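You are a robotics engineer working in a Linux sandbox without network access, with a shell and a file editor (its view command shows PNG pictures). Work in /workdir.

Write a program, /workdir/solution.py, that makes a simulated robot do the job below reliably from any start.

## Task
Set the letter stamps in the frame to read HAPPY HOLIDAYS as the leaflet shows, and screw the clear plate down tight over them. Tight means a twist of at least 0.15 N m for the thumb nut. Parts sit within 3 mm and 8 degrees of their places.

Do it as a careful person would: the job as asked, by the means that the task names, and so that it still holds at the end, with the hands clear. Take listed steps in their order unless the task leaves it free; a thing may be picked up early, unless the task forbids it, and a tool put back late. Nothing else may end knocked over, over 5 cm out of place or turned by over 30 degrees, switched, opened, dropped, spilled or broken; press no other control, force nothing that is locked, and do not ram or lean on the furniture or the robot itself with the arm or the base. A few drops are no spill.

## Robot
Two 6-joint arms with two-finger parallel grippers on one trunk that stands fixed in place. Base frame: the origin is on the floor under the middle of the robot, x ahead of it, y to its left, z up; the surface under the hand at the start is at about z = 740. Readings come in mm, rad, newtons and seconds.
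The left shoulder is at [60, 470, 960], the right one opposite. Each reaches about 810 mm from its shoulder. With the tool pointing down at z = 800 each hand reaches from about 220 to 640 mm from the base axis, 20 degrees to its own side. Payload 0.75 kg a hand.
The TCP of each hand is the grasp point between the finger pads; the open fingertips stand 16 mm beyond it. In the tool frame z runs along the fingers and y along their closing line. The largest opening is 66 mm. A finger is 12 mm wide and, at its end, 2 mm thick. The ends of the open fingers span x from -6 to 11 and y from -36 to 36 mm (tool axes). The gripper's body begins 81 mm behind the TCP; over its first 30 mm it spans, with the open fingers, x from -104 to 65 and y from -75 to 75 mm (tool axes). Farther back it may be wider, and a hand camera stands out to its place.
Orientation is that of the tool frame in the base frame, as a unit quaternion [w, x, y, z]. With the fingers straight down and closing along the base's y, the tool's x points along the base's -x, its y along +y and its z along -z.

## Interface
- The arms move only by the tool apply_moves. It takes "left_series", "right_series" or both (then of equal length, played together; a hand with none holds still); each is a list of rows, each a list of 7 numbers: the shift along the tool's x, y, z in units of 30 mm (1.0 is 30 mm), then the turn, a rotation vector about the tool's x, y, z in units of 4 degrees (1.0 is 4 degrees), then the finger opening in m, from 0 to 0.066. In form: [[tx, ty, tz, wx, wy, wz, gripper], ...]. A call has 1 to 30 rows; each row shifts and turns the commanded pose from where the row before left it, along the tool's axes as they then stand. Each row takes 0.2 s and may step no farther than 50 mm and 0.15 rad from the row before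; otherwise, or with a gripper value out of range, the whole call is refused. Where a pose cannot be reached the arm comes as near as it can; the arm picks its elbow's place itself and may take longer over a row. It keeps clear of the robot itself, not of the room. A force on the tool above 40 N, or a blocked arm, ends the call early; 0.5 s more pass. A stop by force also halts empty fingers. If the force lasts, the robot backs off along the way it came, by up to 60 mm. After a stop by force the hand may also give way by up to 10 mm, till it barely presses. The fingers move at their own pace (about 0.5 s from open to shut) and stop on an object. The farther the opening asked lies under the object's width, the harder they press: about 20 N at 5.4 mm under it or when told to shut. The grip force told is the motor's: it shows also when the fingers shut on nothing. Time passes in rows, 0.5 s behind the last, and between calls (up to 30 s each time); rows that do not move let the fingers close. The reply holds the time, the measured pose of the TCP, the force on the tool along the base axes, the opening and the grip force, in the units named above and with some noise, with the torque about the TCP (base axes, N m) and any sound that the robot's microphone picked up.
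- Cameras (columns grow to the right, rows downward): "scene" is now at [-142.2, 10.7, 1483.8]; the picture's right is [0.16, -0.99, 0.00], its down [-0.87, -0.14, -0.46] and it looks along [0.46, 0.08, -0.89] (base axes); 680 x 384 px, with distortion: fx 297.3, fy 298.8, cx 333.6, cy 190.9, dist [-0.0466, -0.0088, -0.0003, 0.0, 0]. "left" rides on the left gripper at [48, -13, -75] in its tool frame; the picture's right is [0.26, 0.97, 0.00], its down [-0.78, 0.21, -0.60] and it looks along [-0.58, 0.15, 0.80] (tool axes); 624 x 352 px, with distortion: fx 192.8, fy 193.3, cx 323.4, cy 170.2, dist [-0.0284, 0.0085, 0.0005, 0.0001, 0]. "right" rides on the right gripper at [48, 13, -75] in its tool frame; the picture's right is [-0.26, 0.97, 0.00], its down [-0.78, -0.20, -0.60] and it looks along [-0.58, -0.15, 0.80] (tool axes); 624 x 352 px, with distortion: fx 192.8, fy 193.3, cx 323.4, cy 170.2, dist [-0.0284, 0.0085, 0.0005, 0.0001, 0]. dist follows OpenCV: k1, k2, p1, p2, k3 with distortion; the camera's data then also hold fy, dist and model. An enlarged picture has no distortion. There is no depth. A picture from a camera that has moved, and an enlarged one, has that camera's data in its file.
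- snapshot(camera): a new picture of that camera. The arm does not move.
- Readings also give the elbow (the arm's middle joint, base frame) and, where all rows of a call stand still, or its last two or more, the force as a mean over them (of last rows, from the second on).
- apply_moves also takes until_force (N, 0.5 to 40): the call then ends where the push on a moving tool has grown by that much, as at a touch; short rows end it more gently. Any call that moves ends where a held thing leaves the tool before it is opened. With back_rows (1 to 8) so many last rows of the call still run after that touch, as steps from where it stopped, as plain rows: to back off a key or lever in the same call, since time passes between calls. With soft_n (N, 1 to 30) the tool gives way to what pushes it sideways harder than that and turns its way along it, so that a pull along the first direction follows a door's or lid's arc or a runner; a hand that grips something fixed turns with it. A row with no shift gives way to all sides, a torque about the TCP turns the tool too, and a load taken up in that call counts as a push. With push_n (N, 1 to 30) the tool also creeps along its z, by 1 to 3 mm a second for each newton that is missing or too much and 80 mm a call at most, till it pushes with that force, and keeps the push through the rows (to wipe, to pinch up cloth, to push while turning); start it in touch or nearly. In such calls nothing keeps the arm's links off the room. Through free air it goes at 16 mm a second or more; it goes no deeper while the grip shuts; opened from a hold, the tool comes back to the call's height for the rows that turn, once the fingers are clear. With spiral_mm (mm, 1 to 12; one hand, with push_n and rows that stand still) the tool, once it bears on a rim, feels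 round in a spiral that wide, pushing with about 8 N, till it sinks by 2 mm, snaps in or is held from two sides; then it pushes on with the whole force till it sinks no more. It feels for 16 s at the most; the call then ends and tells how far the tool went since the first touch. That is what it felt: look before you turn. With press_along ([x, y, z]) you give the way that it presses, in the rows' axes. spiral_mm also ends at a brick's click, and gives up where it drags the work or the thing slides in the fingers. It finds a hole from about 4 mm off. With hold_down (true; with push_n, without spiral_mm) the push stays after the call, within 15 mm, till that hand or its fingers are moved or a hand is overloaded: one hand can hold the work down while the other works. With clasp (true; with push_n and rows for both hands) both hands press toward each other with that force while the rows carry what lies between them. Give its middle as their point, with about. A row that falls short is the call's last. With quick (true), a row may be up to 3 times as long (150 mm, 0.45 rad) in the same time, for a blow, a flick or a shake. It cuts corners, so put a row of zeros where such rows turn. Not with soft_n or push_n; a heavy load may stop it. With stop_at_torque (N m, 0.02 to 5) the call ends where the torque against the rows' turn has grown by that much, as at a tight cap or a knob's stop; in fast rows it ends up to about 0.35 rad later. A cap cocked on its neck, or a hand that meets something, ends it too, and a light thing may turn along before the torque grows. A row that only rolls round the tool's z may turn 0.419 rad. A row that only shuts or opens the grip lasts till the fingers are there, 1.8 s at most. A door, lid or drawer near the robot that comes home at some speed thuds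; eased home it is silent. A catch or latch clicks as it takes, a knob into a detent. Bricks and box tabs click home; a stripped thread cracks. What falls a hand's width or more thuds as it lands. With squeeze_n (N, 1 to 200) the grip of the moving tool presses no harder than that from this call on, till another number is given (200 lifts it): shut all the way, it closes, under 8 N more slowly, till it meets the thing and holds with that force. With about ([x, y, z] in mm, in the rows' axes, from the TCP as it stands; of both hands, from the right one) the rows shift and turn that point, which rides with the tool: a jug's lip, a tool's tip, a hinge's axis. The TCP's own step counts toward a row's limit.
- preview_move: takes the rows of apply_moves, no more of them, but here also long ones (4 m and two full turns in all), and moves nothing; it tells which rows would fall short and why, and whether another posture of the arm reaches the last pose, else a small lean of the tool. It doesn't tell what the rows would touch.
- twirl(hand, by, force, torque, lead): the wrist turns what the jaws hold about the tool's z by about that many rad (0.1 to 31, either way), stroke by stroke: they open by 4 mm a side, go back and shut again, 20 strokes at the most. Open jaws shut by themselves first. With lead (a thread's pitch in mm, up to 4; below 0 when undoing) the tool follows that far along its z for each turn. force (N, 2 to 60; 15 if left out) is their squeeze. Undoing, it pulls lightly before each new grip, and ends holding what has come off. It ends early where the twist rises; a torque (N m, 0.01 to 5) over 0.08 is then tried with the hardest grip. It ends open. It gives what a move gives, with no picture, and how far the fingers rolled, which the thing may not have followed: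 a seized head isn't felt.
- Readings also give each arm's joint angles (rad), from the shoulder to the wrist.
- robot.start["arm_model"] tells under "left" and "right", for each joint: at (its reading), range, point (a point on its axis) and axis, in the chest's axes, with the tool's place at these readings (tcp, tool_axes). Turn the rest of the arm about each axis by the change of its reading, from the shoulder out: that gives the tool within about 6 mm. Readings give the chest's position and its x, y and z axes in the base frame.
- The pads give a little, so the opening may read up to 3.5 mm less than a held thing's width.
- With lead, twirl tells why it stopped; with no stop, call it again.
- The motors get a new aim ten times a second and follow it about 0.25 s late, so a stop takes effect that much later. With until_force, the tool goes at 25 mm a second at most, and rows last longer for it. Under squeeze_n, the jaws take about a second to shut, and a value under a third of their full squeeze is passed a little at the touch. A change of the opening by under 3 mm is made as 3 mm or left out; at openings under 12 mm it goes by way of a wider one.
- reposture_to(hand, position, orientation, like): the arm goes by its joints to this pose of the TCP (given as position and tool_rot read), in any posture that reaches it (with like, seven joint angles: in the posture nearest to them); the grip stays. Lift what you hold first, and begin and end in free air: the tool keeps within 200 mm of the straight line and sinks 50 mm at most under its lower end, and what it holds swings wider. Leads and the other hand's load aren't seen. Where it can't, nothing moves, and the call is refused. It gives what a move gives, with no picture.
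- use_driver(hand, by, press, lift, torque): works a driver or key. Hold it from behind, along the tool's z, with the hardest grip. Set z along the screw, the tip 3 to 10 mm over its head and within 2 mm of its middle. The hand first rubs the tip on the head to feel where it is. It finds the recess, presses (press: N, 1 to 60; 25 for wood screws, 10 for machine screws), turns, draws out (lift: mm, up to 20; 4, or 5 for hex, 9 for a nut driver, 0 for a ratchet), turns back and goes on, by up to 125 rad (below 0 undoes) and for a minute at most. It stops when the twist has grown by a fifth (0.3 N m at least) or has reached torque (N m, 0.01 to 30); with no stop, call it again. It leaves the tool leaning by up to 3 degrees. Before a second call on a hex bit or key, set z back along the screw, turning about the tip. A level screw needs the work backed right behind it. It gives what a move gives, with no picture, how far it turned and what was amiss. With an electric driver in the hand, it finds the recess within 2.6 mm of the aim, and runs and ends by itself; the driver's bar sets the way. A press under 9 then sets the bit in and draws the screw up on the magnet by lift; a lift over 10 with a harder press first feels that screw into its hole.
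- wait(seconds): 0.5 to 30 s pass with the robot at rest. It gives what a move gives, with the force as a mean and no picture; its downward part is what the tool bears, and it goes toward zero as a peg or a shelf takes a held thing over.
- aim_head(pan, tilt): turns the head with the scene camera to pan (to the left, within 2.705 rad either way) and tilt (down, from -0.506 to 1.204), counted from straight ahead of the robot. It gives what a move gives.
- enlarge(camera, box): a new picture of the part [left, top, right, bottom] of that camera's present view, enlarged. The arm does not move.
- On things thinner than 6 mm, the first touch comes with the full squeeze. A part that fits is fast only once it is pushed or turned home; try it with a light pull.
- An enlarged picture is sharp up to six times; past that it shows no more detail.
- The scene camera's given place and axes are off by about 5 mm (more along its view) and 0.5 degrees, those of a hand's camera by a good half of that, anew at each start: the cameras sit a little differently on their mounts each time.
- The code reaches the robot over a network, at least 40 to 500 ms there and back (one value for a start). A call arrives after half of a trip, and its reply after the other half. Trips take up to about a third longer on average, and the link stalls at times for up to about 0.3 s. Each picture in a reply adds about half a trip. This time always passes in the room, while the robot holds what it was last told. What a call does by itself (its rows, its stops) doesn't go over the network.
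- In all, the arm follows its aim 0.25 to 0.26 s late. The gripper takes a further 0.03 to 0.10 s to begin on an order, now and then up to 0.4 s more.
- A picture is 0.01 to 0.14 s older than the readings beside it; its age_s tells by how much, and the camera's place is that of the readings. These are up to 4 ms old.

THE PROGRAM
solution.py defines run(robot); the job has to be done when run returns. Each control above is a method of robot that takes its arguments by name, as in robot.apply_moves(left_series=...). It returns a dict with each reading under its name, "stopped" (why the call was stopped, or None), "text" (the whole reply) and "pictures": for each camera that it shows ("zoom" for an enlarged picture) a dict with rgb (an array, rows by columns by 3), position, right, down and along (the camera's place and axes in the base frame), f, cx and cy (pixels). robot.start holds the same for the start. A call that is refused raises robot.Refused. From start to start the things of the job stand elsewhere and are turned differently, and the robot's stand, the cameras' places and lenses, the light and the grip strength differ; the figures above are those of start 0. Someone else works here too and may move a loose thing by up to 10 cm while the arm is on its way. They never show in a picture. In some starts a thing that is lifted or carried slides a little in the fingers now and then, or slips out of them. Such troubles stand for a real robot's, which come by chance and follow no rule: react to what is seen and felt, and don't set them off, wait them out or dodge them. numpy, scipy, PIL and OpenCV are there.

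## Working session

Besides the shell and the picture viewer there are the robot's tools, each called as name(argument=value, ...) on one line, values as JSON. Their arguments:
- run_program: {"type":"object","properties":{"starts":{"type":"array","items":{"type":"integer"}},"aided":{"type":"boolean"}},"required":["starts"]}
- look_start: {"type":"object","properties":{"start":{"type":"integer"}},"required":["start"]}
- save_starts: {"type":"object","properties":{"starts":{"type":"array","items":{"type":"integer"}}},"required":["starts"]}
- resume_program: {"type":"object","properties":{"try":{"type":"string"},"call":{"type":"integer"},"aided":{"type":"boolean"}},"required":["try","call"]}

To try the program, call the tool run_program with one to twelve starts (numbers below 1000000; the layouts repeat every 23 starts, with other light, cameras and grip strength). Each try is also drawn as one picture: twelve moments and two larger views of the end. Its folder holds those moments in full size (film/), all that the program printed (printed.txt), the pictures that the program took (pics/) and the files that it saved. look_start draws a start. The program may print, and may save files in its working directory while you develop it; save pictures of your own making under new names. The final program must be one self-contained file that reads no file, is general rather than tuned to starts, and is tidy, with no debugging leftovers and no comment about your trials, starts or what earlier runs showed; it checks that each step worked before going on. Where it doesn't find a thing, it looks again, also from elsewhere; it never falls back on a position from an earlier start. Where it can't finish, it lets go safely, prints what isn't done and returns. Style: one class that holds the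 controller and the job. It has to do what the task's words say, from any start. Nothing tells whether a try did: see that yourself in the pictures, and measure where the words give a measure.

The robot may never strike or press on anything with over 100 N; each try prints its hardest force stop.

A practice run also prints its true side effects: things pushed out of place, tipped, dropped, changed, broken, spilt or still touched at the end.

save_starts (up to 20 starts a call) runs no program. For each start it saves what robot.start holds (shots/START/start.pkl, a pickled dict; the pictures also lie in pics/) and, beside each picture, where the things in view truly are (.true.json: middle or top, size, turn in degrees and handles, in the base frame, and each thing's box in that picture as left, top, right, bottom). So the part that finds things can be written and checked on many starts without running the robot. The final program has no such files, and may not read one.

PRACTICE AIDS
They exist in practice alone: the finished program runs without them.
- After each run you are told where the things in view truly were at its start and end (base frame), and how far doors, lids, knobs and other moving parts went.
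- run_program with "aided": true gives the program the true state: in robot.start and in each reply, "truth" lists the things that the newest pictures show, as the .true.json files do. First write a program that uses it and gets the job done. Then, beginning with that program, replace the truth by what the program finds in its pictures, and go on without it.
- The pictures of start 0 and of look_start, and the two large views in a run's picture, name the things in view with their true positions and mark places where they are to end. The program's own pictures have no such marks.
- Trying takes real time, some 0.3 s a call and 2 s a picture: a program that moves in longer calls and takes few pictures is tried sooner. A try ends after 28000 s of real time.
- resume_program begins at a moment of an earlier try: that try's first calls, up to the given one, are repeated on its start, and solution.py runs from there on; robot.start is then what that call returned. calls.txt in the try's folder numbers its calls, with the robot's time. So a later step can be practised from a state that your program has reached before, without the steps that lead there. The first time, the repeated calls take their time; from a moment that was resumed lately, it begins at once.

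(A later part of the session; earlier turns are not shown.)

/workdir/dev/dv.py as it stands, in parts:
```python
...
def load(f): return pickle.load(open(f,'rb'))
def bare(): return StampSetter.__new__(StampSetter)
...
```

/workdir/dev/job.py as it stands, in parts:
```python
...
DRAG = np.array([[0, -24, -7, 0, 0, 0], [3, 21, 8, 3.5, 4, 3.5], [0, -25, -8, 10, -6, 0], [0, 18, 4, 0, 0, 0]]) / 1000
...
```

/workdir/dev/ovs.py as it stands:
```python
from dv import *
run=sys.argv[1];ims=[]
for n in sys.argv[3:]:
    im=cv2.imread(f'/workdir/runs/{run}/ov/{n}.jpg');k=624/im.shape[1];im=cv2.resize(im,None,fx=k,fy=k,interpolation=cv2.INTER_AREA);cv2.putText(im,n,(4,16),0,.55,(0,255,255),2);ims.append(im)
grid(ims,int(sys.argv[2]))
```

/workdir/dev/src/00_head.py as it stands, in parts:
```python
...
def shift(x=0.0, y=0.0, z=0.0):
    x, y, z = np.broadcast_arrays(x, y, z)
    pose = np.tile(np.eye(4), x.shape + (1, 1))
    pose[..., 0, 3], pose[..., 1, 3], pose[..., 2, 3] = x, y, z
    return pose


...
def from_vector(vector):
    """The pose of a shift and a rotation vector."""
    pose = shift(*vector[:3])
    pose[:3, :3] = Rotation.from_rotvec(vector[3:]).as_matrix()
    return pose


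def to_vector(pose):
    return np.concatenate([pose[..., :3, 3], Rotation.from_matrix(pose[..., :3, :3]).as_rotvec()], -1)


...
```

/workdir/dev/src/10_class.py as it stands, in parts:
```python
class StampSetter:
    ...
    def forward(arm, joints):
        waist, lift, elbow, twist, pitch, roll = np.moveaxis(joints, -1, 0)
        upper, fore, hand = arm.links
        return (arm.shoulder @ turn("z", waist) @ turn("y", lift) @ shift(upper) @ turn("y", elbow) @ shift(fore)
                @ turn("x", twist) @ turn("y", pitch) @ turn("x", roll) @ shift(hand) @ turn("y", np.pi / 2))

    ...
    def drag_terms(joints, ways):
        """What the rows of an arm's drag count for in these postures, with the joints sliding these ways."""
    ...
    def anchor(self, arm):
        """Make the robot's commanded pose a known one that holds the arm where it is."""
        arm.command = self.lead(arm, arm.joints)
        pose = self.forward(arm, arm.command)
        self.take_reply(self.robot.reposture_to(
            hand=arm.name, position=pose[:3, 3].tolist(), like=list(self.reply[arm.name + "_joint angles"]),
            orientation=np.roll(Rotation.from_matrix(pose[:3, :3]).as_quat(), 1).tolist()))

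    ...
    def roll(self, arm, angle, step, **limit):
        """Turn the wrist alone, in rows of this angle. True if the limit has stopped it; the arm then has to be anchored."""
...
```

```bash
cd /workdir/dev; cat > q2.py <<'E'
from dv import *
import sys
S=bare()
def resid(d):
    q=d['q'];return (d['c'][-1]-q-(DRAG*S.drag_terms(q,0)).sum(-2))*1e3
np.set_printoptions(precision=0,suppress=True,linewidth=200)
if __name__=='__main__':
  run,arm=sys.argv[1],sys.argv[2]
  tr,dr=load(f'/workdir/runs/{run}/trace.pkl')
  D=[d for d in dr if d['arm'][0]==arm and d['free']]
  for i in range(0,len(D),6):
    g=D[i:i+6];print(g[0]['call'],g[-1]['call'],np.median([resid(d) for d in g],0))
E
python3 q2.py 026_start6 l
```

```text
7 31 [ 1. -0.  4.  0. -2. -2.]
34 70 [ 1.  0. -0.  2.  2. -3.]
71 103 [ 2. -2.  0. -0.  1. -0.]
104 116 [ 3. -1. -2. -1.  1.  2.]
123 133 [ 3.  1. -1. -2. -1.  2.]
135 147 [  2.   0. -12.  -2.   7.   1.]
148 159 [ 4.  1. -5. -2.  6.  3.]
160 176 [ 4.  4. -8. -2.  7.  3.]
178 184 [ 6.  1. -6. -2.  6.  5.]
185 197 [  3.   8. -29. -15.  13.  22.]
198 203 [  3.   4. -24. -16.   8.  23.]
204 217 [  2.   2. -10.  -2.   6.  -2.]
221 240 [  0.   0.  -7.   6.   2. -12.]
242 252 [ 4. -2. -9. -0.  7.  1.]
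253 263 [ 4. -2. -5. -0.  4.  6.]
264 277 [ 5. -4. -2. -5.  4.  6.]
278 289 [  6.  -5.  -3.  16.   8. -12.]
290 299 [  6.  -7.  -4.  24.  11. -19.]
300 306 [  6.  -4.  -2.  19.  10. -16.]
314 324 [ 3. -3. -5.  0.  9.  4.]
326 339 [  4.   0. -18.  -2.  15.   5.]
340 345 [  4.   2. -14.  -2.  12.   4.]
346 357 [ 4. -3. -7. -4. 10.  8.]
358 369 [ 6. -6. -1. -3.  6. 10.]
370 380 [ 5. -4. -3. -4.  8.  9.]
381 390 [ 5. -5. -1. -4.  5.  9.]
391 402 [14.  1. -3. -5.  4. 25.]
403 412 [14.  1. -6. -8.  3. 25.]
413 418 [14.  0. -5. -8.  2. 25.]
419 428 [ 8. -4.  2. -3.  1. 13.]
429 442 [  5.   3. -10.  -1.   5.   7.]
443 454 [ 7. -3.  2. -3.  1.  8.]
455 467 [  6.   3. -13.  -2.   9.   9.]
468 479 [ 6. -1. -7. -5.  5. 10.]
480 492 [ 7. -1. -1. -4.  6.  7.]
493 500 [  6.  14. -34.  -3.  23.   8.]
501 507 [  6.  11. -28.  -3.  19.   8.]
509 515 [  6.  16. -31.  -2.  20.   9.]
517 526 [  6.  11. -31.  -3.  18.   9.]
528 534 [ 8. -4.  1. -3.  3. 10.]
535 544 [18. -1. -6. -2. 16. 18.]
545 554 [21. -2. -7. -6. 17. 29.]
555 560 [20. -1. -6. -3. 14. 26.]
561 570 [18. -2. -5. -4. 14. 25.]
572 580 [  9. -12.   2.  -5.   8.  15.]
582 591 [ 10. -10.   2.  -5.   6.  15.]
593 599 [10. -9.  4. -2.  4. 13.]
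600 610 [11. -9.  5. -4.  6. 16.]
611 623 [  8.  -0. -31.  -1.  22.  13.]
624 631 [  7.  14. -37.  -0.  24.  10.]
632 637 [  7.  -3. -37.   2.  26.  10.]
639 645 [  7.   3. -46.  -0.  29.  11.]
646 653 [  6.  13. -45.   3.  29.   8.]
654 661 [  7.  11. -44.  -2.  28.  11.]
662 667 [  7.   0. -46.  -0.  32.  10.]
669 675 [  6.   7. -43.   3.  27.   8.]
676 683 [  6.  17. -47.   1.  29.  10.]
684 691 [  7.  12. -43.   1.  26.  10.]
692 697 [  7.   3. -38.   0.  26.  11.]
699 705 [  7.   8. -44.   0.  28.  11.]
706 713 [  6.  18. -49.   1.  31.  11.]
714 717 [  7.   1. -44.  -0.  28.  12.]
```

```bash
cd /workdir/dev; cat > q3.py <<'E'
from dv import *
import sys
S=bare()
def arms(run):
    s=load(sorted(glob.glob(f'/workdir/runs/{run}/state*.pkl'))[0]);return {a['name']:Bag(**a) for a in s['arms']}
def E(a,d):
    q=d['q'];return (S.forward(a,d['c'][-1])-S.forward(a,q+(DRAG*S.drag_terms(q,0)).sum(-2)))[:3,3]
if __name__=='__main__':
  for run in sys.argv[1:]:
    A=arms(run);tr,dr=load(f'/workdir/runs/{run}/trace.pkl')
    for arm in A:
      D=[d for d in dr if d['arm']==arm and d['free']]
      print(run,arm,' '.join(f"{D[i]['call']}:"+','.join('%.0f'%x for x in np.median([E(A[arm],d) for d in D[i:i+16]],0)) for i in range(0,len(D),16)))
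E
python3 q3.py 026_start{2,3,6,7,8,9,10,11}
```

```text
026_start2 left 7:1,0,1 111:-0,-0,1 144:-0,-1,2 186:-1,-0,1 220:-1,-0,2 257:-2,0,1 289:-1,-1,3 317:-2,-1,2 351:-3,-1,2 392:-4,-1,-0 417:-3,-2,1 478:-3,-1,-0 584:-2,-0,0
026_start2 right 6:0,-0,-1 80:1,0,-1 463:-1,0,-2 537:-1,0,-2 651:0,1,1 696:-0,1,-0
026_start3 left 7:-1,-1,-0 83:-1,-1,1 138:-1,-1,-1 180:0,-2,-1 218:-1,-3,-0 281:-1,-3,-1 319:-1,-2,-1 353:-1,-2,-1 637:-1,-1,-1
026_start3 right 6:-2,0,0 97:-2,-1,-0 368:-1,-0,-1 430:-1,-0,2 460:-0,-0,4 490:-1,-0,1 524:-0,0,2 604:0,0,2
026_start6 left 7:0,0,-0 101:1,1,1 143:2,0,1 178:2,1,2 202:2,0,1 244:2,1,2 278:1,1,3 305:2,1,2 342:3,1,4 370:2,1,4 401:3,2,1 424:2,2,1 455:2,2,1 490:3,2,1 511:3,2,1 535:3,4,2 559:3,3,4 585:3,3,4 611:5,4,4 636:7,4,11 656:7,4,10 676:7,4,8 696:7,3,8 716:7,3,6
026_start6 right 6:-0,-1,-1 94:-1,-0,-2
026_start7 left 7:1,0,-0 77:3,0,2 128:2,-0,3 162:0,0,3 194:1,0,3 229:1,0,3 260:-0,1,2 300:0,1,2 339:1,2,2 370:2,-0,3 397:2,-0,2 425:1,0,1 455:1,-1,3 488:1,1,5 521:2,-0,3 582:2,-1,3 664:1,-1,2 745:-0,0,-1
026_start7 right 6:0,-1,-1 559:-0,-2,0 632:-0,-1,1 755:-1,-0,3 782:-1,0,4 825:-1,0,3
026_start8 left 7:-1,0,-1 110:-1,1,-0 159:-1,1,-0 194:-1,2,1 225:-1,1,2 258:-1,2,2 317:-1,2,0 357:-2,1,1 386:-1,1,2 421:-1,0,2 456:-2,1,2 489:-3,3,-8 509:-4,1,-3 531:-2,1,2 559:-5,5,-8 579:-5,5,-9 600:-3,2,-7 627:-3,2,-8 657:-4,2,-9 677:-6,2,-10
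026_start8 right 6:-1,1,1 85:-1,1,2 285:-1,0,5
026_start9 left 7:0,-0,-1 81:0,0,-1 120:-0,0,1 160:-1,1,0 193:-2,1,0 228:-1,0,1 266:-1,0,0 330:-1,0,-0 366:-1,-0,1 399:-0,-1,2 432:-2,-1,0 460:-1,0,1 496:-1,-1,2 597:-1,1,2
026_start9 right 6:1,-0,-2 287:1,0,-1 550:-0,0,-1 666:1,1,-0 732:-0,1,-1
026_start10 left 7:-0,1,-0 82:0,1,1 131:-0,0,1 166:1,0,0 206:-0,0,-1 247:-1,1,-0 285:-1,0,-1 320:-1,-1,-0 354:-0,-1,-0 389:-0,-1,0 422:-1,-1,1 517:-1,-1,-0 575:-1,-0,0
026_start10 right 6:-1,1,-0 117:-1,1,2 498:-1,1,2 626:-0,1,2
026_start11 left 7:1,1,-1 82:2,-0,-1 111:2,1,-3 154:1,1,-2 193:2,-0,-1 252:2,-0,-2 285:2,-1,-2 326:2,0,-2 359:2,-0,-2 400:3,-1,-2 500:2,-1,-2
026_start11 right 6:-1,1,-1 232:-2,2,-1 459:-2,2,3 488:-4,1,0 601:-5,1,-1 623:-3,1,-0 644:-3,1,0 698:-2,2,3
```

```bash
cd /workdir/dev; cat > q4.py <<'E'
from q3 import *
def R(a,d):
    q=d['q'];return to_vector(S.forward(a,d['c'][-1])@inv(S.forward(a,q+(DRAG*S.drag_terms(q,0)).sum(-2))))[3:]*1e3
for run in sys.argv[1:]:
    A=arms(run);tr,dr=load(f'/workdir/runs/{run}/trace.pkl')
    for arm in A:
      D=[d for d in dr if d['arm']==arm and d['free']]
      an=[c for c,k,kw,r in tr if k=='reposture_to' and kw['hand']==arm]
      print(run,arm,an,' '.join(f"{D[i]['call']}:"+','.join('%.0f'%x for x in np.median([R(A[arm],d) for d in D[i:i+20]],0)) for i in range(0,len(D),20)))
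E
python3 q4.py 026_start{2,6,7,8,9}; python3 - <<'E'
import pickle
tr,dr=pickle.load(open('/workdir/runs/026_start6/trace.pkl','rb'))
print(tr[200][3])
E
sed -n 200,203p /workdir/runs/026_start6/calls.txt | cut -c1-600
```

```text
026_start2 left [3, 631, 643] 7:-1,-1,1 119:-1,-2,1 165:1,-2,0 208:-1,-4,-0 257:0,-3,0 294:-3,-4,-1 338:-0,-2,-1 379:2,0,-2 417:2,0,-2 486:2,1,-1 613:2,1,4
026_start2 right [4, 729, 749] 6:0,1,0 85:3,0,1 526:-3,4,1 562:5,3,3 696:5,3,5
026_start6 left [3] 7:-0,1,2 112:-1,1,2 157:-1,2,2 198:-1,0,2 244:-2,-0,0 287:-1,2,-4 326:-2,-0,-0 364:-3,1,-3 401:-5,1,-4 429:-2,2,-1 470:-2,3,0 505:-0,4,-1 535:1,6,-4 563:-3,1,-4 598:-0,2,-4 632:2,-12,-3 656:0,-4,-3 682:1,-10,-5 706:1,-6,-5
026_start6 right [4] 6:1,-0,1
026_start7 left [3, 722, 741] 7:-0,-1,1 103:-0,-2,5 142:-2,-3,6 186:-2,-1,7 229:-2,-2,5 271:-2,-3,3 320:-1,-1,4 361:-0,-4,4 397:1,-2,5 433:-0,-3,5 472:-0,-5,6 513:-1,-7,7 582:-1,-5,7 674:-3,-5,9
026_start7 right [4, 848, 864] 6:1,1,-3 567:1,-1,-3 658:3,1,-3 772:5,0,-2 825:5,-1,2
026_start8 left [3] 7:2,1,-0 129:4,1,-2 174:4,1,-2 217:3,1,-1 258:3,-0,1 329:3,-1,3 373:1,0,2 410:-0,-0,3 456:2,1,3 494:-3,2,1 522:9,12,0 550:19,14,-2 579:21,15,-6 606:9,7,0 640:12,10,-1 673:14,14,-3
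026_start8 right [4] 6:1,1,0 114:2,0,3
026_start9 left [3, 634, 654] 7:-1,0,-1 91:-1,-1,-2 140:-3,-0,-1 188:-0,2,2 228:-0,1,0 306:-0,1,0 350:-1,2,2 394:-4,2,5 432:-1,3,5 471:-2,2,5 516:-2,1,7 638:3,3,1
026_start9 right [4, 736, 753] 6:-1,1,-3 299:0,-0,-3 563:1,-0,-2 711:-0,0,-1
{'stopped': None, 'time_s': 648.5, 'left_position': [325.4, 93.2, 845.6], 'left_tool_rot': [0.226, 0.641, 0.682, -0.268], 'left_wrist_force': [6.2, -4.9, -4.0], 'left_wrist_torque': [-0.01, 0.11, -0.13], 'left_finger_gap': 16.7, 'left_gripper_force': 32.7, 'left_joint angles': [0.733, 0.374, 0.0, 2.026, 1.187, 0.585, -1.756], 'left_elbow': [182.1, 359.9, 1218.0], 'right_position': [149.9, -697.0, 1030.4], 'right_tool_rot': [-0.005, 0.385, 0.923, 0.009], 'right_wrist_force': [0.2, 0.0, 0.5], 'right_wrist_torque': [-0.03, -0.01, 0.02], 'right_finger_gap': 35.3, 'right_gripper_force': 0.1, 'right_joint angles': [-1.197, -0.361, 0.0, 2.037, 0.003, 1.485, -0.407], 'right_elbow': [42.0, -423.0, 1262.0], "left joints allow a turn about the tool's z of": [1.222, -4.712], 'chest position': [0.0, -0.1, 959.9], 'chest axes': [[1.0, 0.0, 0.0], [0.0, 1.0, 0.0], [0.0, 0.0, 1.0]], 'head pan, tilt': [-0.002, 0.902]}
200 464.5 s apply_moves
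201 465.9 s apply_moves
202 467.3 s apply_moves
203 468.7 s apply_moves
```

```bash
cd /workdir/dev; cat > q5.py <<'E'
from q3 import *
for run in sys.argv[1:]:
    A=arms(run);tr,dr=load(f'/workdir/runs/{run}/trace.pkl');arm='left'
    for dec in (2,3):
        T=U=None;out=[];byc={d['call']:d for d in dr if d['arm']==arm}
        for c,k,kw,r in tr:
            if k=='reposture_to' and kw['hand']==arm:
                T=shift(*kw['position']);T[:3,:3]=Rotation.from_quat(np.roll(kw['orientation'],-1)).as_matrix();U=T.copy()
            elif k=='apply_moves' and arm+'_series' in kw:
                for row in kw[arm+'_series']:
                    sc=np.repeat([30,4*DEG],3);T=T@from_vector(np.array(row[:6])*sc);U=U@from_vector(np.round(row[:6],dec)*sc)
                if c in byc and byc[c]['free']: out.append((c,(U-T)[:3,3],E(A[arm],byc[c])))
        x=np.array([o[1] for o in out]);y=np.array([o[2] for o in out])
        sm=lambda z:np.array([np.median(z[i:i+16],0) for i in range(0,len(z),16)])
        print(run,dec,'sd pred',sm(x).std(0),'sd obs',sm(y).std(0),'corr',[round(np.corrcoef(sm(x)[:,i],sm(y)[:,i])[0,1],2) for i in range(3)])
E
python3 q5.py 026_start{2,6,7,9,10}
```

```text
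026_start2 2 sd pred [1.96 2.68 3.35] sd obs [1.12 0.53 0.96] corr [np.float64(-0.17), np.float64(-0.24), np.float64(0.03)]
026_start2 3 sd pred [0.22 0.13 0.15] sd obs [1.12 0.53 0.96] corr [np.float64(0.81), np.float64(-0.3), np.float64(-0.76)]
026_start6 2 sd pred [9.34 3.12 7.64] sd obs [2.06 1.3  2.97] corr [np.float64(-0.94), np.float64(0.5), np.float64(0.64)]
026_start6 3 sd pred [0.29 0.22 0.31] sd obs [2.06 1.3  2.97] corr [np.float64(0.46), np.float64(-0.33), np.float64(0.34)]
026_start7 2 sd pred [3.77 2.03 1.46] sd obs [0.81 0.71 1.28] corr [np.float64(-0.67), np.float64(0.44), np.float64(-0.08)]
026_start7 3 sd pred [0.15 0.11 0.11] sd obs [0.81 0.71 1.28] corr [np.float64(0.07), np.float64(-0.12), np.float64(0.05)]
026_start9 2 sd pred [4.07 2.56 3.34] sd obs [0.61 0.58 0.94] corr [np.float64(-0.66), np.float64(-0.4), np.float64(-0.8)]
026_start9 3 sd pred [0.42 0.12 0.15] sd obs [0.61 0.58 0.94] corr [np.float64(0.44), np.float64(0.17), np.float64(-0.01)]
026_start10 2 sd pred [2.73 1.77 2.34] sd obs [0.45 0.71 0.58] corr [np.float64(-0.76), np.float64(-0.31), np.float64(0.15)]
026_start10 3 sd pred [0.25 0.08 0.1 ] sd obs [0.45 0.71 0.58] corr [np.float64(0.66), np.float64(0.0), np.float64(0.1)]
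```

```bash
cd /workdir; for s in 4 5; do echo == $s; grep -n -B8 -A14 "it is not where it was" runs/026_start$s/log.txt | cut -c1-230 | head -40; done; ls runs/026_start4 runs/026_start4/film | head -50
```

```text
== 4
50-[93 195s]   grip True [4.1, -0.5, 11.5] moved [0.8, -0.2, -1.5] [0.4, -1.2, 0.1]
51-[94 198s]   settle 0 [0.7, -0.8, 1.0] -> [0.7, -0.8, 1.0] 0.28
52-[95 199s]   sink 2.5 miss [2.2, -0.7, 2.9] F [-6.8, 3.3, 3.6]
53-[96 201s]   gap 28 27.7 0.2
54-[97 203s]  plan stamp Y right lean 50 depth 3.5 w18  [0.82, -0.21, 0.63, -1.03, 0.8, 1.54] 1.2s
55-[102 223s]   m26 stamp Y 0.02 [636.7, -64.4, 770.4] y81.5 t0.7 d [19.2, 6.4, 7.4] 4.0 v [-1.0, -0.3, -0.4, 0.0] TRUE [606.0, 0.0, 750.0] 79.0
56-[102 223s]   m27 stamp Y 0.06 [619.1, -56.8, 775.7] y-36.8 t22.2 d [1.6, 14.0, 12.7] 125.6 TRUE [606.0, 0.0, 750.0] 79.0
57-[102 223s]   m28 stamp Y 0.07 [611.4, -72.9, 761.6] y103.3 t156.7 d [-6.1, -2.1, -1.4] 104.8 TRUE [606.0, 0.0, 750.0] 79.0
58:[102 223s] !!! TROUBLE it is not where it was
59-[113 241s] SURVEY stamp Y [597.5, 2.2, 749.0] y7.1 t90.0
60-[113 241s]   overview m29
61-[113 241s]  plan stamp Y NONE 6.1s
62-[116 258s]   m30 stamp Y 0.51 [597.8, 3.4, 750.2] y-17.2 t90.5 d [0.4, 1.2, 1.2] 0.6 v [-1.4, -1.6, -0.3, 0.0] TRUE [604.0, 1.0, 749.0] 83.0
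63-[116 258s]   m31 stamp Y 0.52 [597.8, 3.4, 750.2] y83.4 t90.6 d [0.3, 1.2, 1.2] 91.6 v [0.0, -1.4, -1.6, -0.3] TRUE [604.0, 1.0, 749.0] 83.0
64-[116 258s]   m32 stamp Y 0.67 [599.1, 2.7, 748.8] y-96.6 t90.6 d [1.7, 0.6, -0.2] 92.5 TRUE [604.0, 1.0, 749.0] 83.0
65-[116 258s]  plan stamp Y NONE 4.1s
66-[116 258s] !!! TROUBLE no grasp leads to its place
67-[116 258s]  plan stamp Y NONE 4.1s
68-[118 272s]   m33 stamp Y 0.68 [599.6, 2.4, 748.2] y-96.3 t90.8 d [0.5, -0.4, -0.6] 0.6 TRUE [604.0, 1.0, 749.0] 83.0
69-[118 272s]  plan stamp Y NONE 4.2s
70-[118 272s] !!! TROUBLE no grasp leads to its place
71-[118 272s]  plan stamp Y NONE 5.9s
72-[120 283s]   m34 stamp Y 0.66 [599.2, 2.8, 749.2] y-96.6 t90.4 d [-0.5, 0.5, 1.0] 0.8 TRUE [604.0, 1.0, 749.0] 83.0
== 5
252-[258 457s]   m101 stamp H 0.83 [348.0, -16.4, 765.1] y82.9 t0.6 d [-0.3, 0.8, 0.1] 0.5 v [-0.0, -5.1, 0.0, -5.1] TRUE [352.0, -17.0, 757.0] 82.0
253-[258 457s]  SEAT stamp H True [-73.1, -19.9, 7.0] y0.1 t0.7
254-[258 457s] ===== set_part stamp O (-52.5, -20.0, 7)
255-[258 457s]  plan stamp O left lean -30 depth 3.5 w18  [-0.51, -0.36, 0.78, -0.33, 0.65, -2.47] 1.0s
256-[258 457s]  plan stamp O left lean -30 depth 3.5 w18  [-0.51, -0.36, 0.78, -0.33, 0.65, -2.47] 0.7s
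257-[261 467s]   m102 stamp O 0.00
258-[261 467s]   m103 stamp O 0.00
259-[261 467s]   m104 stamp O 0.00
260:[261 467s] !!! TROUBLE it is not where it was
261-[272 480s] SURVEY stamp O [666.1, 105.8, 749.0] y-167.3 t90.0
262-[272 480s]   overview m105
263-[272 480s]  plan stamp O NONE 4.9s
264-[272 480s]  plan stamp O NONE 3.7s
265-[275 501s]   m106 stamp O 0.54 [666.2, 107.3, 750.1] y86.4 t86.8 d [0.1, 1.4, 1.2] 3.7 TRUE [672.0, 109.0, 749.0] -4.0
266-[275 501s]   m107 stamp O 0.54 [666.2, 107.3, 750.2] y174.7 t86.6 d [0.1, 1.4, 1.2] 92.4 TRUE [672.0, 109.0, 749.0] -4.0
267-[275 501s]   m108 stamp O 0.54 [666.2, 107.3, 750.2] y174.7 t86.6 d [0.1, 1.4, 1.2] 124.1 TRUE [672.0, 109.0, 749.0] -4.0
268-[275 501s]  plan stamp O NONE 3.7s
269-[275 501s] !!! TROUBLE no grasp leads to its place
270-[275 501s]  plan stamp O NONE 2.8s
271-[275 501s]  plan stamp O NONE 2.9s
272-[277 513s]   m109 stamp O 0.53 [666.5, 107.2, 750.6] y87.2 t86.5 d [0.3, -0.0, 0.4] 0.3 TRUE [672.0, 109.0, 749.0] -4.0
273-[277 513s]   m110 stamp O 0.53 [666.5, 107.2, 750.6] y174.6 t86.5 d [0.3, -0.0, 0.4] 91.8 TRUE [672.0, 109.0, 749.0] -4.0
274-[277 513s]   m111 stamp O 0.53 [666.5, 107.2, 750.6] y174.6 t86.5 d [0.3, -0.0, 0.4] 125.8 TRUE [672.0, 109.0, 749.0] -4.0
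runs/026_start4:
calls.txt
film
film.png
log.txt
ov
pics
printed.txt
solution.py
state.pkl
state0.pkl
state66.pkl
trace.pkl

runs/026_start4/film:
00_0s.png
01_21s.png
02_50s.png
03_73s.png
04_96s.png
05_118s.png
06_140s.png
07_170s.png
08_212s.png
09_256s.png
10_314s.png
11_357s.png
```

View /workdir/runs/026_start4/film.png

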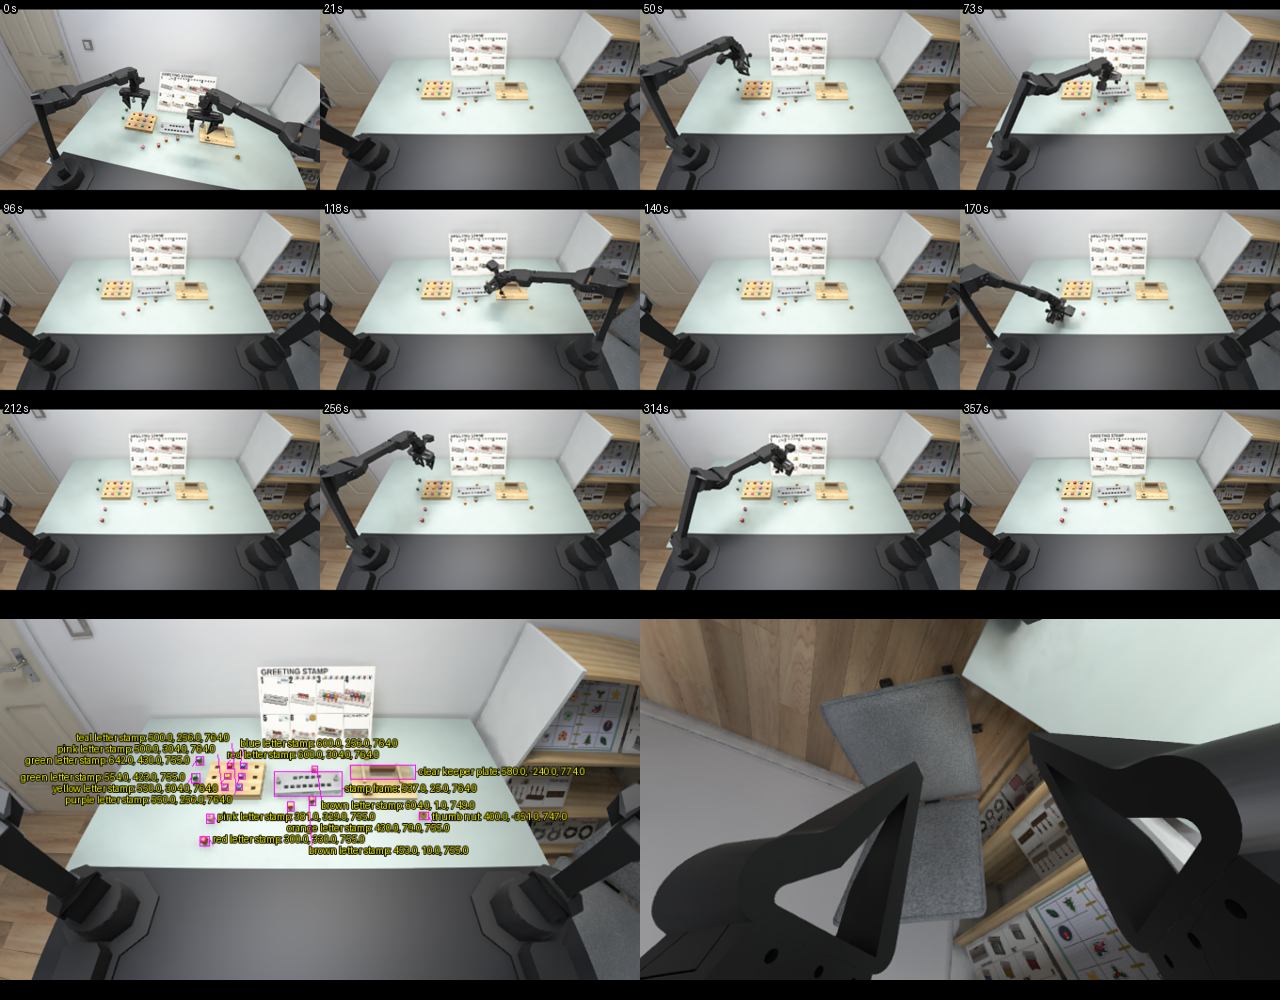

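```bash
cd /workdir; awk -F'[][ ]+' '{n=$2+0} n>=462 && n<=502' runs/026_start8/log.txt | cut -c1-190 | head -60
```

```text
[462 952s]   gap 28 27.8 0.0
[464 954s]   m185 frame 0.93 [337.5, 40.6, 758.3] y86.3 t0.0 d [0.2, 0.1, 0.8] 0.0 TRUE [341.0, 39.0, 764.0] 87.0
[464 954s]   m186 stamp Y 0.84 [360.8, 91.3, 765.2] y87.3 t3.2 d [0.1, 0.5, -0.2] 3.2 v [0.0, -5.6, -6.5, -6.1] TRUE [364.0, 90.0, 757.0] 88.0
[464 954s]  SEAT stamp Y True [52.1, -20.0, 7.0] y1.0 t3.2
[464 954s] ===== set_part stamp S (73.5, -20.0, 7)
[464 954s]  plan stamp S left lean 0 depth 3.5 w18  [-0.44, -0.68, 1.27, -0.05, 0.97, 1.03] 0.0s
[464 954s]  plan stamp S left lean 0 depth 3.5 w18  [-0.44, -0.68, 1.27, -0.05, 0.97, 1.03] 0.0s
[466 958s]   m187 stamp S 0.74 [496.2, 258.3, 771.4] y-90.2 t2.7 d [-1.3, -0.8, 0.5] 3.8 v [0.0, -16.6, -2.1, -16.9] TRUE [499.0, 256.0, 764.0] -90.0
[466 958s]  plan stamp S left lean 3 depth 3.5 w18  [-0.45, -0.71, 1.32, -0.04, 0.89, 1.05] 0.0s
[468 962s]   settle 1 [-1.4, 0.9, -0.4] -> [-0.5, -0.5, -0.3] 0.63
[471 967s]   settle 2 [-0.7, 1.2, 0.1] -> [-0.5, 0.3, 0.3] 0.17
[472 968s]   gap 0.0 16.8 33.0
[474 970s]   m188 stamp S 0.68 [495.6, 257.3, 804.1] y-90.4 t2.3 d [-0.1, 0.2, -0.0] 0.5 v [0.0, -18.9, -2.6, -19.0] TRUE [499.0, 254.0, 797.0] -90.0
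[474 970s]   grip True [3.6, 0.1, 12.9] moved [0.2, -0.1, 0.0] [0.3, 0.0, 0.4]
[474 970s]  plan stamp S left lean -0 True [362.2, 112.6, 765.3] y86.3 t0.0 [-0.85, -0.73, 1.38, -0.06, 0.9, -2.42] 0.0s
[477 979s]   m189 stamp S 0.79 [363.8, 115.5, 803.6] y86.1 t0.5 d [0.0, 0.2, -0.4] 0.4 v [0.0, -10.7, -1.4, -10.5] TRUE [367.0, 113.0, 795.0] 87.0
[477 979s]   grip True [3.4, 0.0, 13.3] moved [-0.2, -0.0, 0.4] [0.2, 0.3, 0.2]
[477 979s]   m190 frame 0.93 [337.1, 39.8, 758.7] y86.2 t0.0 d [-0.5, -0.8, 1.2] 0.2 TRUE [341.0, 39.0, 764.0] 87.0
[478 981s]   settle 0 [-0.1, -1.1, 0.6] -> [-0.1, -1.1, 0.6] 0.22
[479 981s]   m191 stamp S 0.80 [361.5, 113.0, 784.2] y85.8 t0.3 d [-0.1, 0.1, -0.2] 0.3 v [0.0, -10.9, -1.4, -10.6] TRUE [365.0, 111.0, 776.0] 87.0
[479 981s]   grip True [3.3, 0.1, 13.5] moved [-0.1, 0.1, 0.2] [-0.3, 0.0, 0.1]
[479 981s]   m192 frame 0.73 [336.7, 36.2, 758.7] y86.1 t0.0 d [1.5, -3.7, 1.2] 1.4 TRUE [341.0, 39.0, 764.0] 87.0
[479 981s]   m193 frame 0.80 [337.1, 41.4, 758.7] y86.1 t0.0 d [0.0, 1.6, 1.2] 0.0 TRUE [341.0, 39.0, 764.0] 87.0
[479 981s]   m194 frame 0.73 [336.7, 36.2, 758.7] y86.1 t0.0 d [1.5, -3.7, 1.2] 1.4 TRUE [341.0, 39.0, 764.0] 87.0
[481 985s]   settle 1 [0.5, -1.7, 0.0] -> [-0.2, 0.3, 0.1] 0.26
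[482 987s]   sink 1.0 miss [0.5, -0.4, 1.9] F [2.5, -3.2, 2.3]
[483 989s]   sink 2.0 miss [1.3, -0.8, 8.2] F [0.8, -2.1, 12.7]
[483 989s] !!! TROUBLE it does not go down
[484 991s]  plan stamp S left lean 0 True [361.6, 108.2, 765.7] y86.1 t0.0 [-0.86, -0.72, 1.36, -0.05, 0.91, -2.44] 0.0s
[486 992s]   m195 stamp S 0.78 [360.6, 108.6, 800.9] y86.3 t0.2 d [0.1, -0.1, 0.3] 0.3 v [0.0, -11.1, -1.4, -10.8] TRUE [364.0, 106.0, 793.0] 87.0
[486 992s]   grip True [3.4, 0.0, 13.2] moved [0.1, -0.1, -0.3] [-0.1, -0.1, -0.2]
[486 992s]   m196 frame 0.90 [336.7, 34.5, 758.6] y86.1 t0.0 d [0.0, -1.8, 1.1] 0.1 TRUE [341.0, 39.0, 764.0] 87.0
[492 1001s]   settle 5 [-1.2, 1.0, -10.3] -> [-2.0, 1.8, -10.4] 0.77
[493 1001s]   m197 stamp S 0.79 [363.0, 104.7, 795.1] y86.2 t0.7 d [-0.1, 0.0, 0.0] 0.8 v [0.0, -11.7, -1.6, -11.4] TRUE [367.0, 103.0, 787.0] 87.0
[493 1001s]   grip True [3.3, 0.1, 13.2] moved [-0.0, 0.1, -0.0] [-0.8, -0.0, -0.3]
[493 1001s]   m198 frame 0.79 [336.6, 32.5, 758.7] y86.1 t0.0 d [1.9, -2.2, 1.2] 1.5 TRUE [341.0, 39.0, 764.0] 87.0
[493 1001s]   m199 frame 0.79 [336.6, 32.5, 758.7] y86.1 t0.0 d [-0.1, -2.0, 1.2] 0.0 TRUE [341.0, 39.0, 764.0] 87.0
[493 1001s]   m200 frame 0.79 [336.6, 32.5, 758.7] y86.1 t0.0 d [1.9, -2.2, 1.2] 1.5 TRUE [341.0, 39.0, 764.0] 87.0
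[499 1010s]   settle 5 [-2.9, 1.1, -10.4] -> [-3.8, 2.6, -10.2] 1.08
[500 1015s]   sink 1.0 miss [4.4, -3.8, 15.5] F [0.8, -0.2, 16.5]
[500 1015s] !!! TROUBLE it does not go down
[501 1017s]  plan stamp S left lean 1 True [361.6, 104.5, 765.7] y86.1 t0.0 [-0.87, -0.72, 1.36, -0.04, 0.9, -2.45] 0.0s
```

```bash
cd /workdir/dev; python3 ovs.py 026_start8 2 190 192 193 196 198 185
```

```text
(no output)
```

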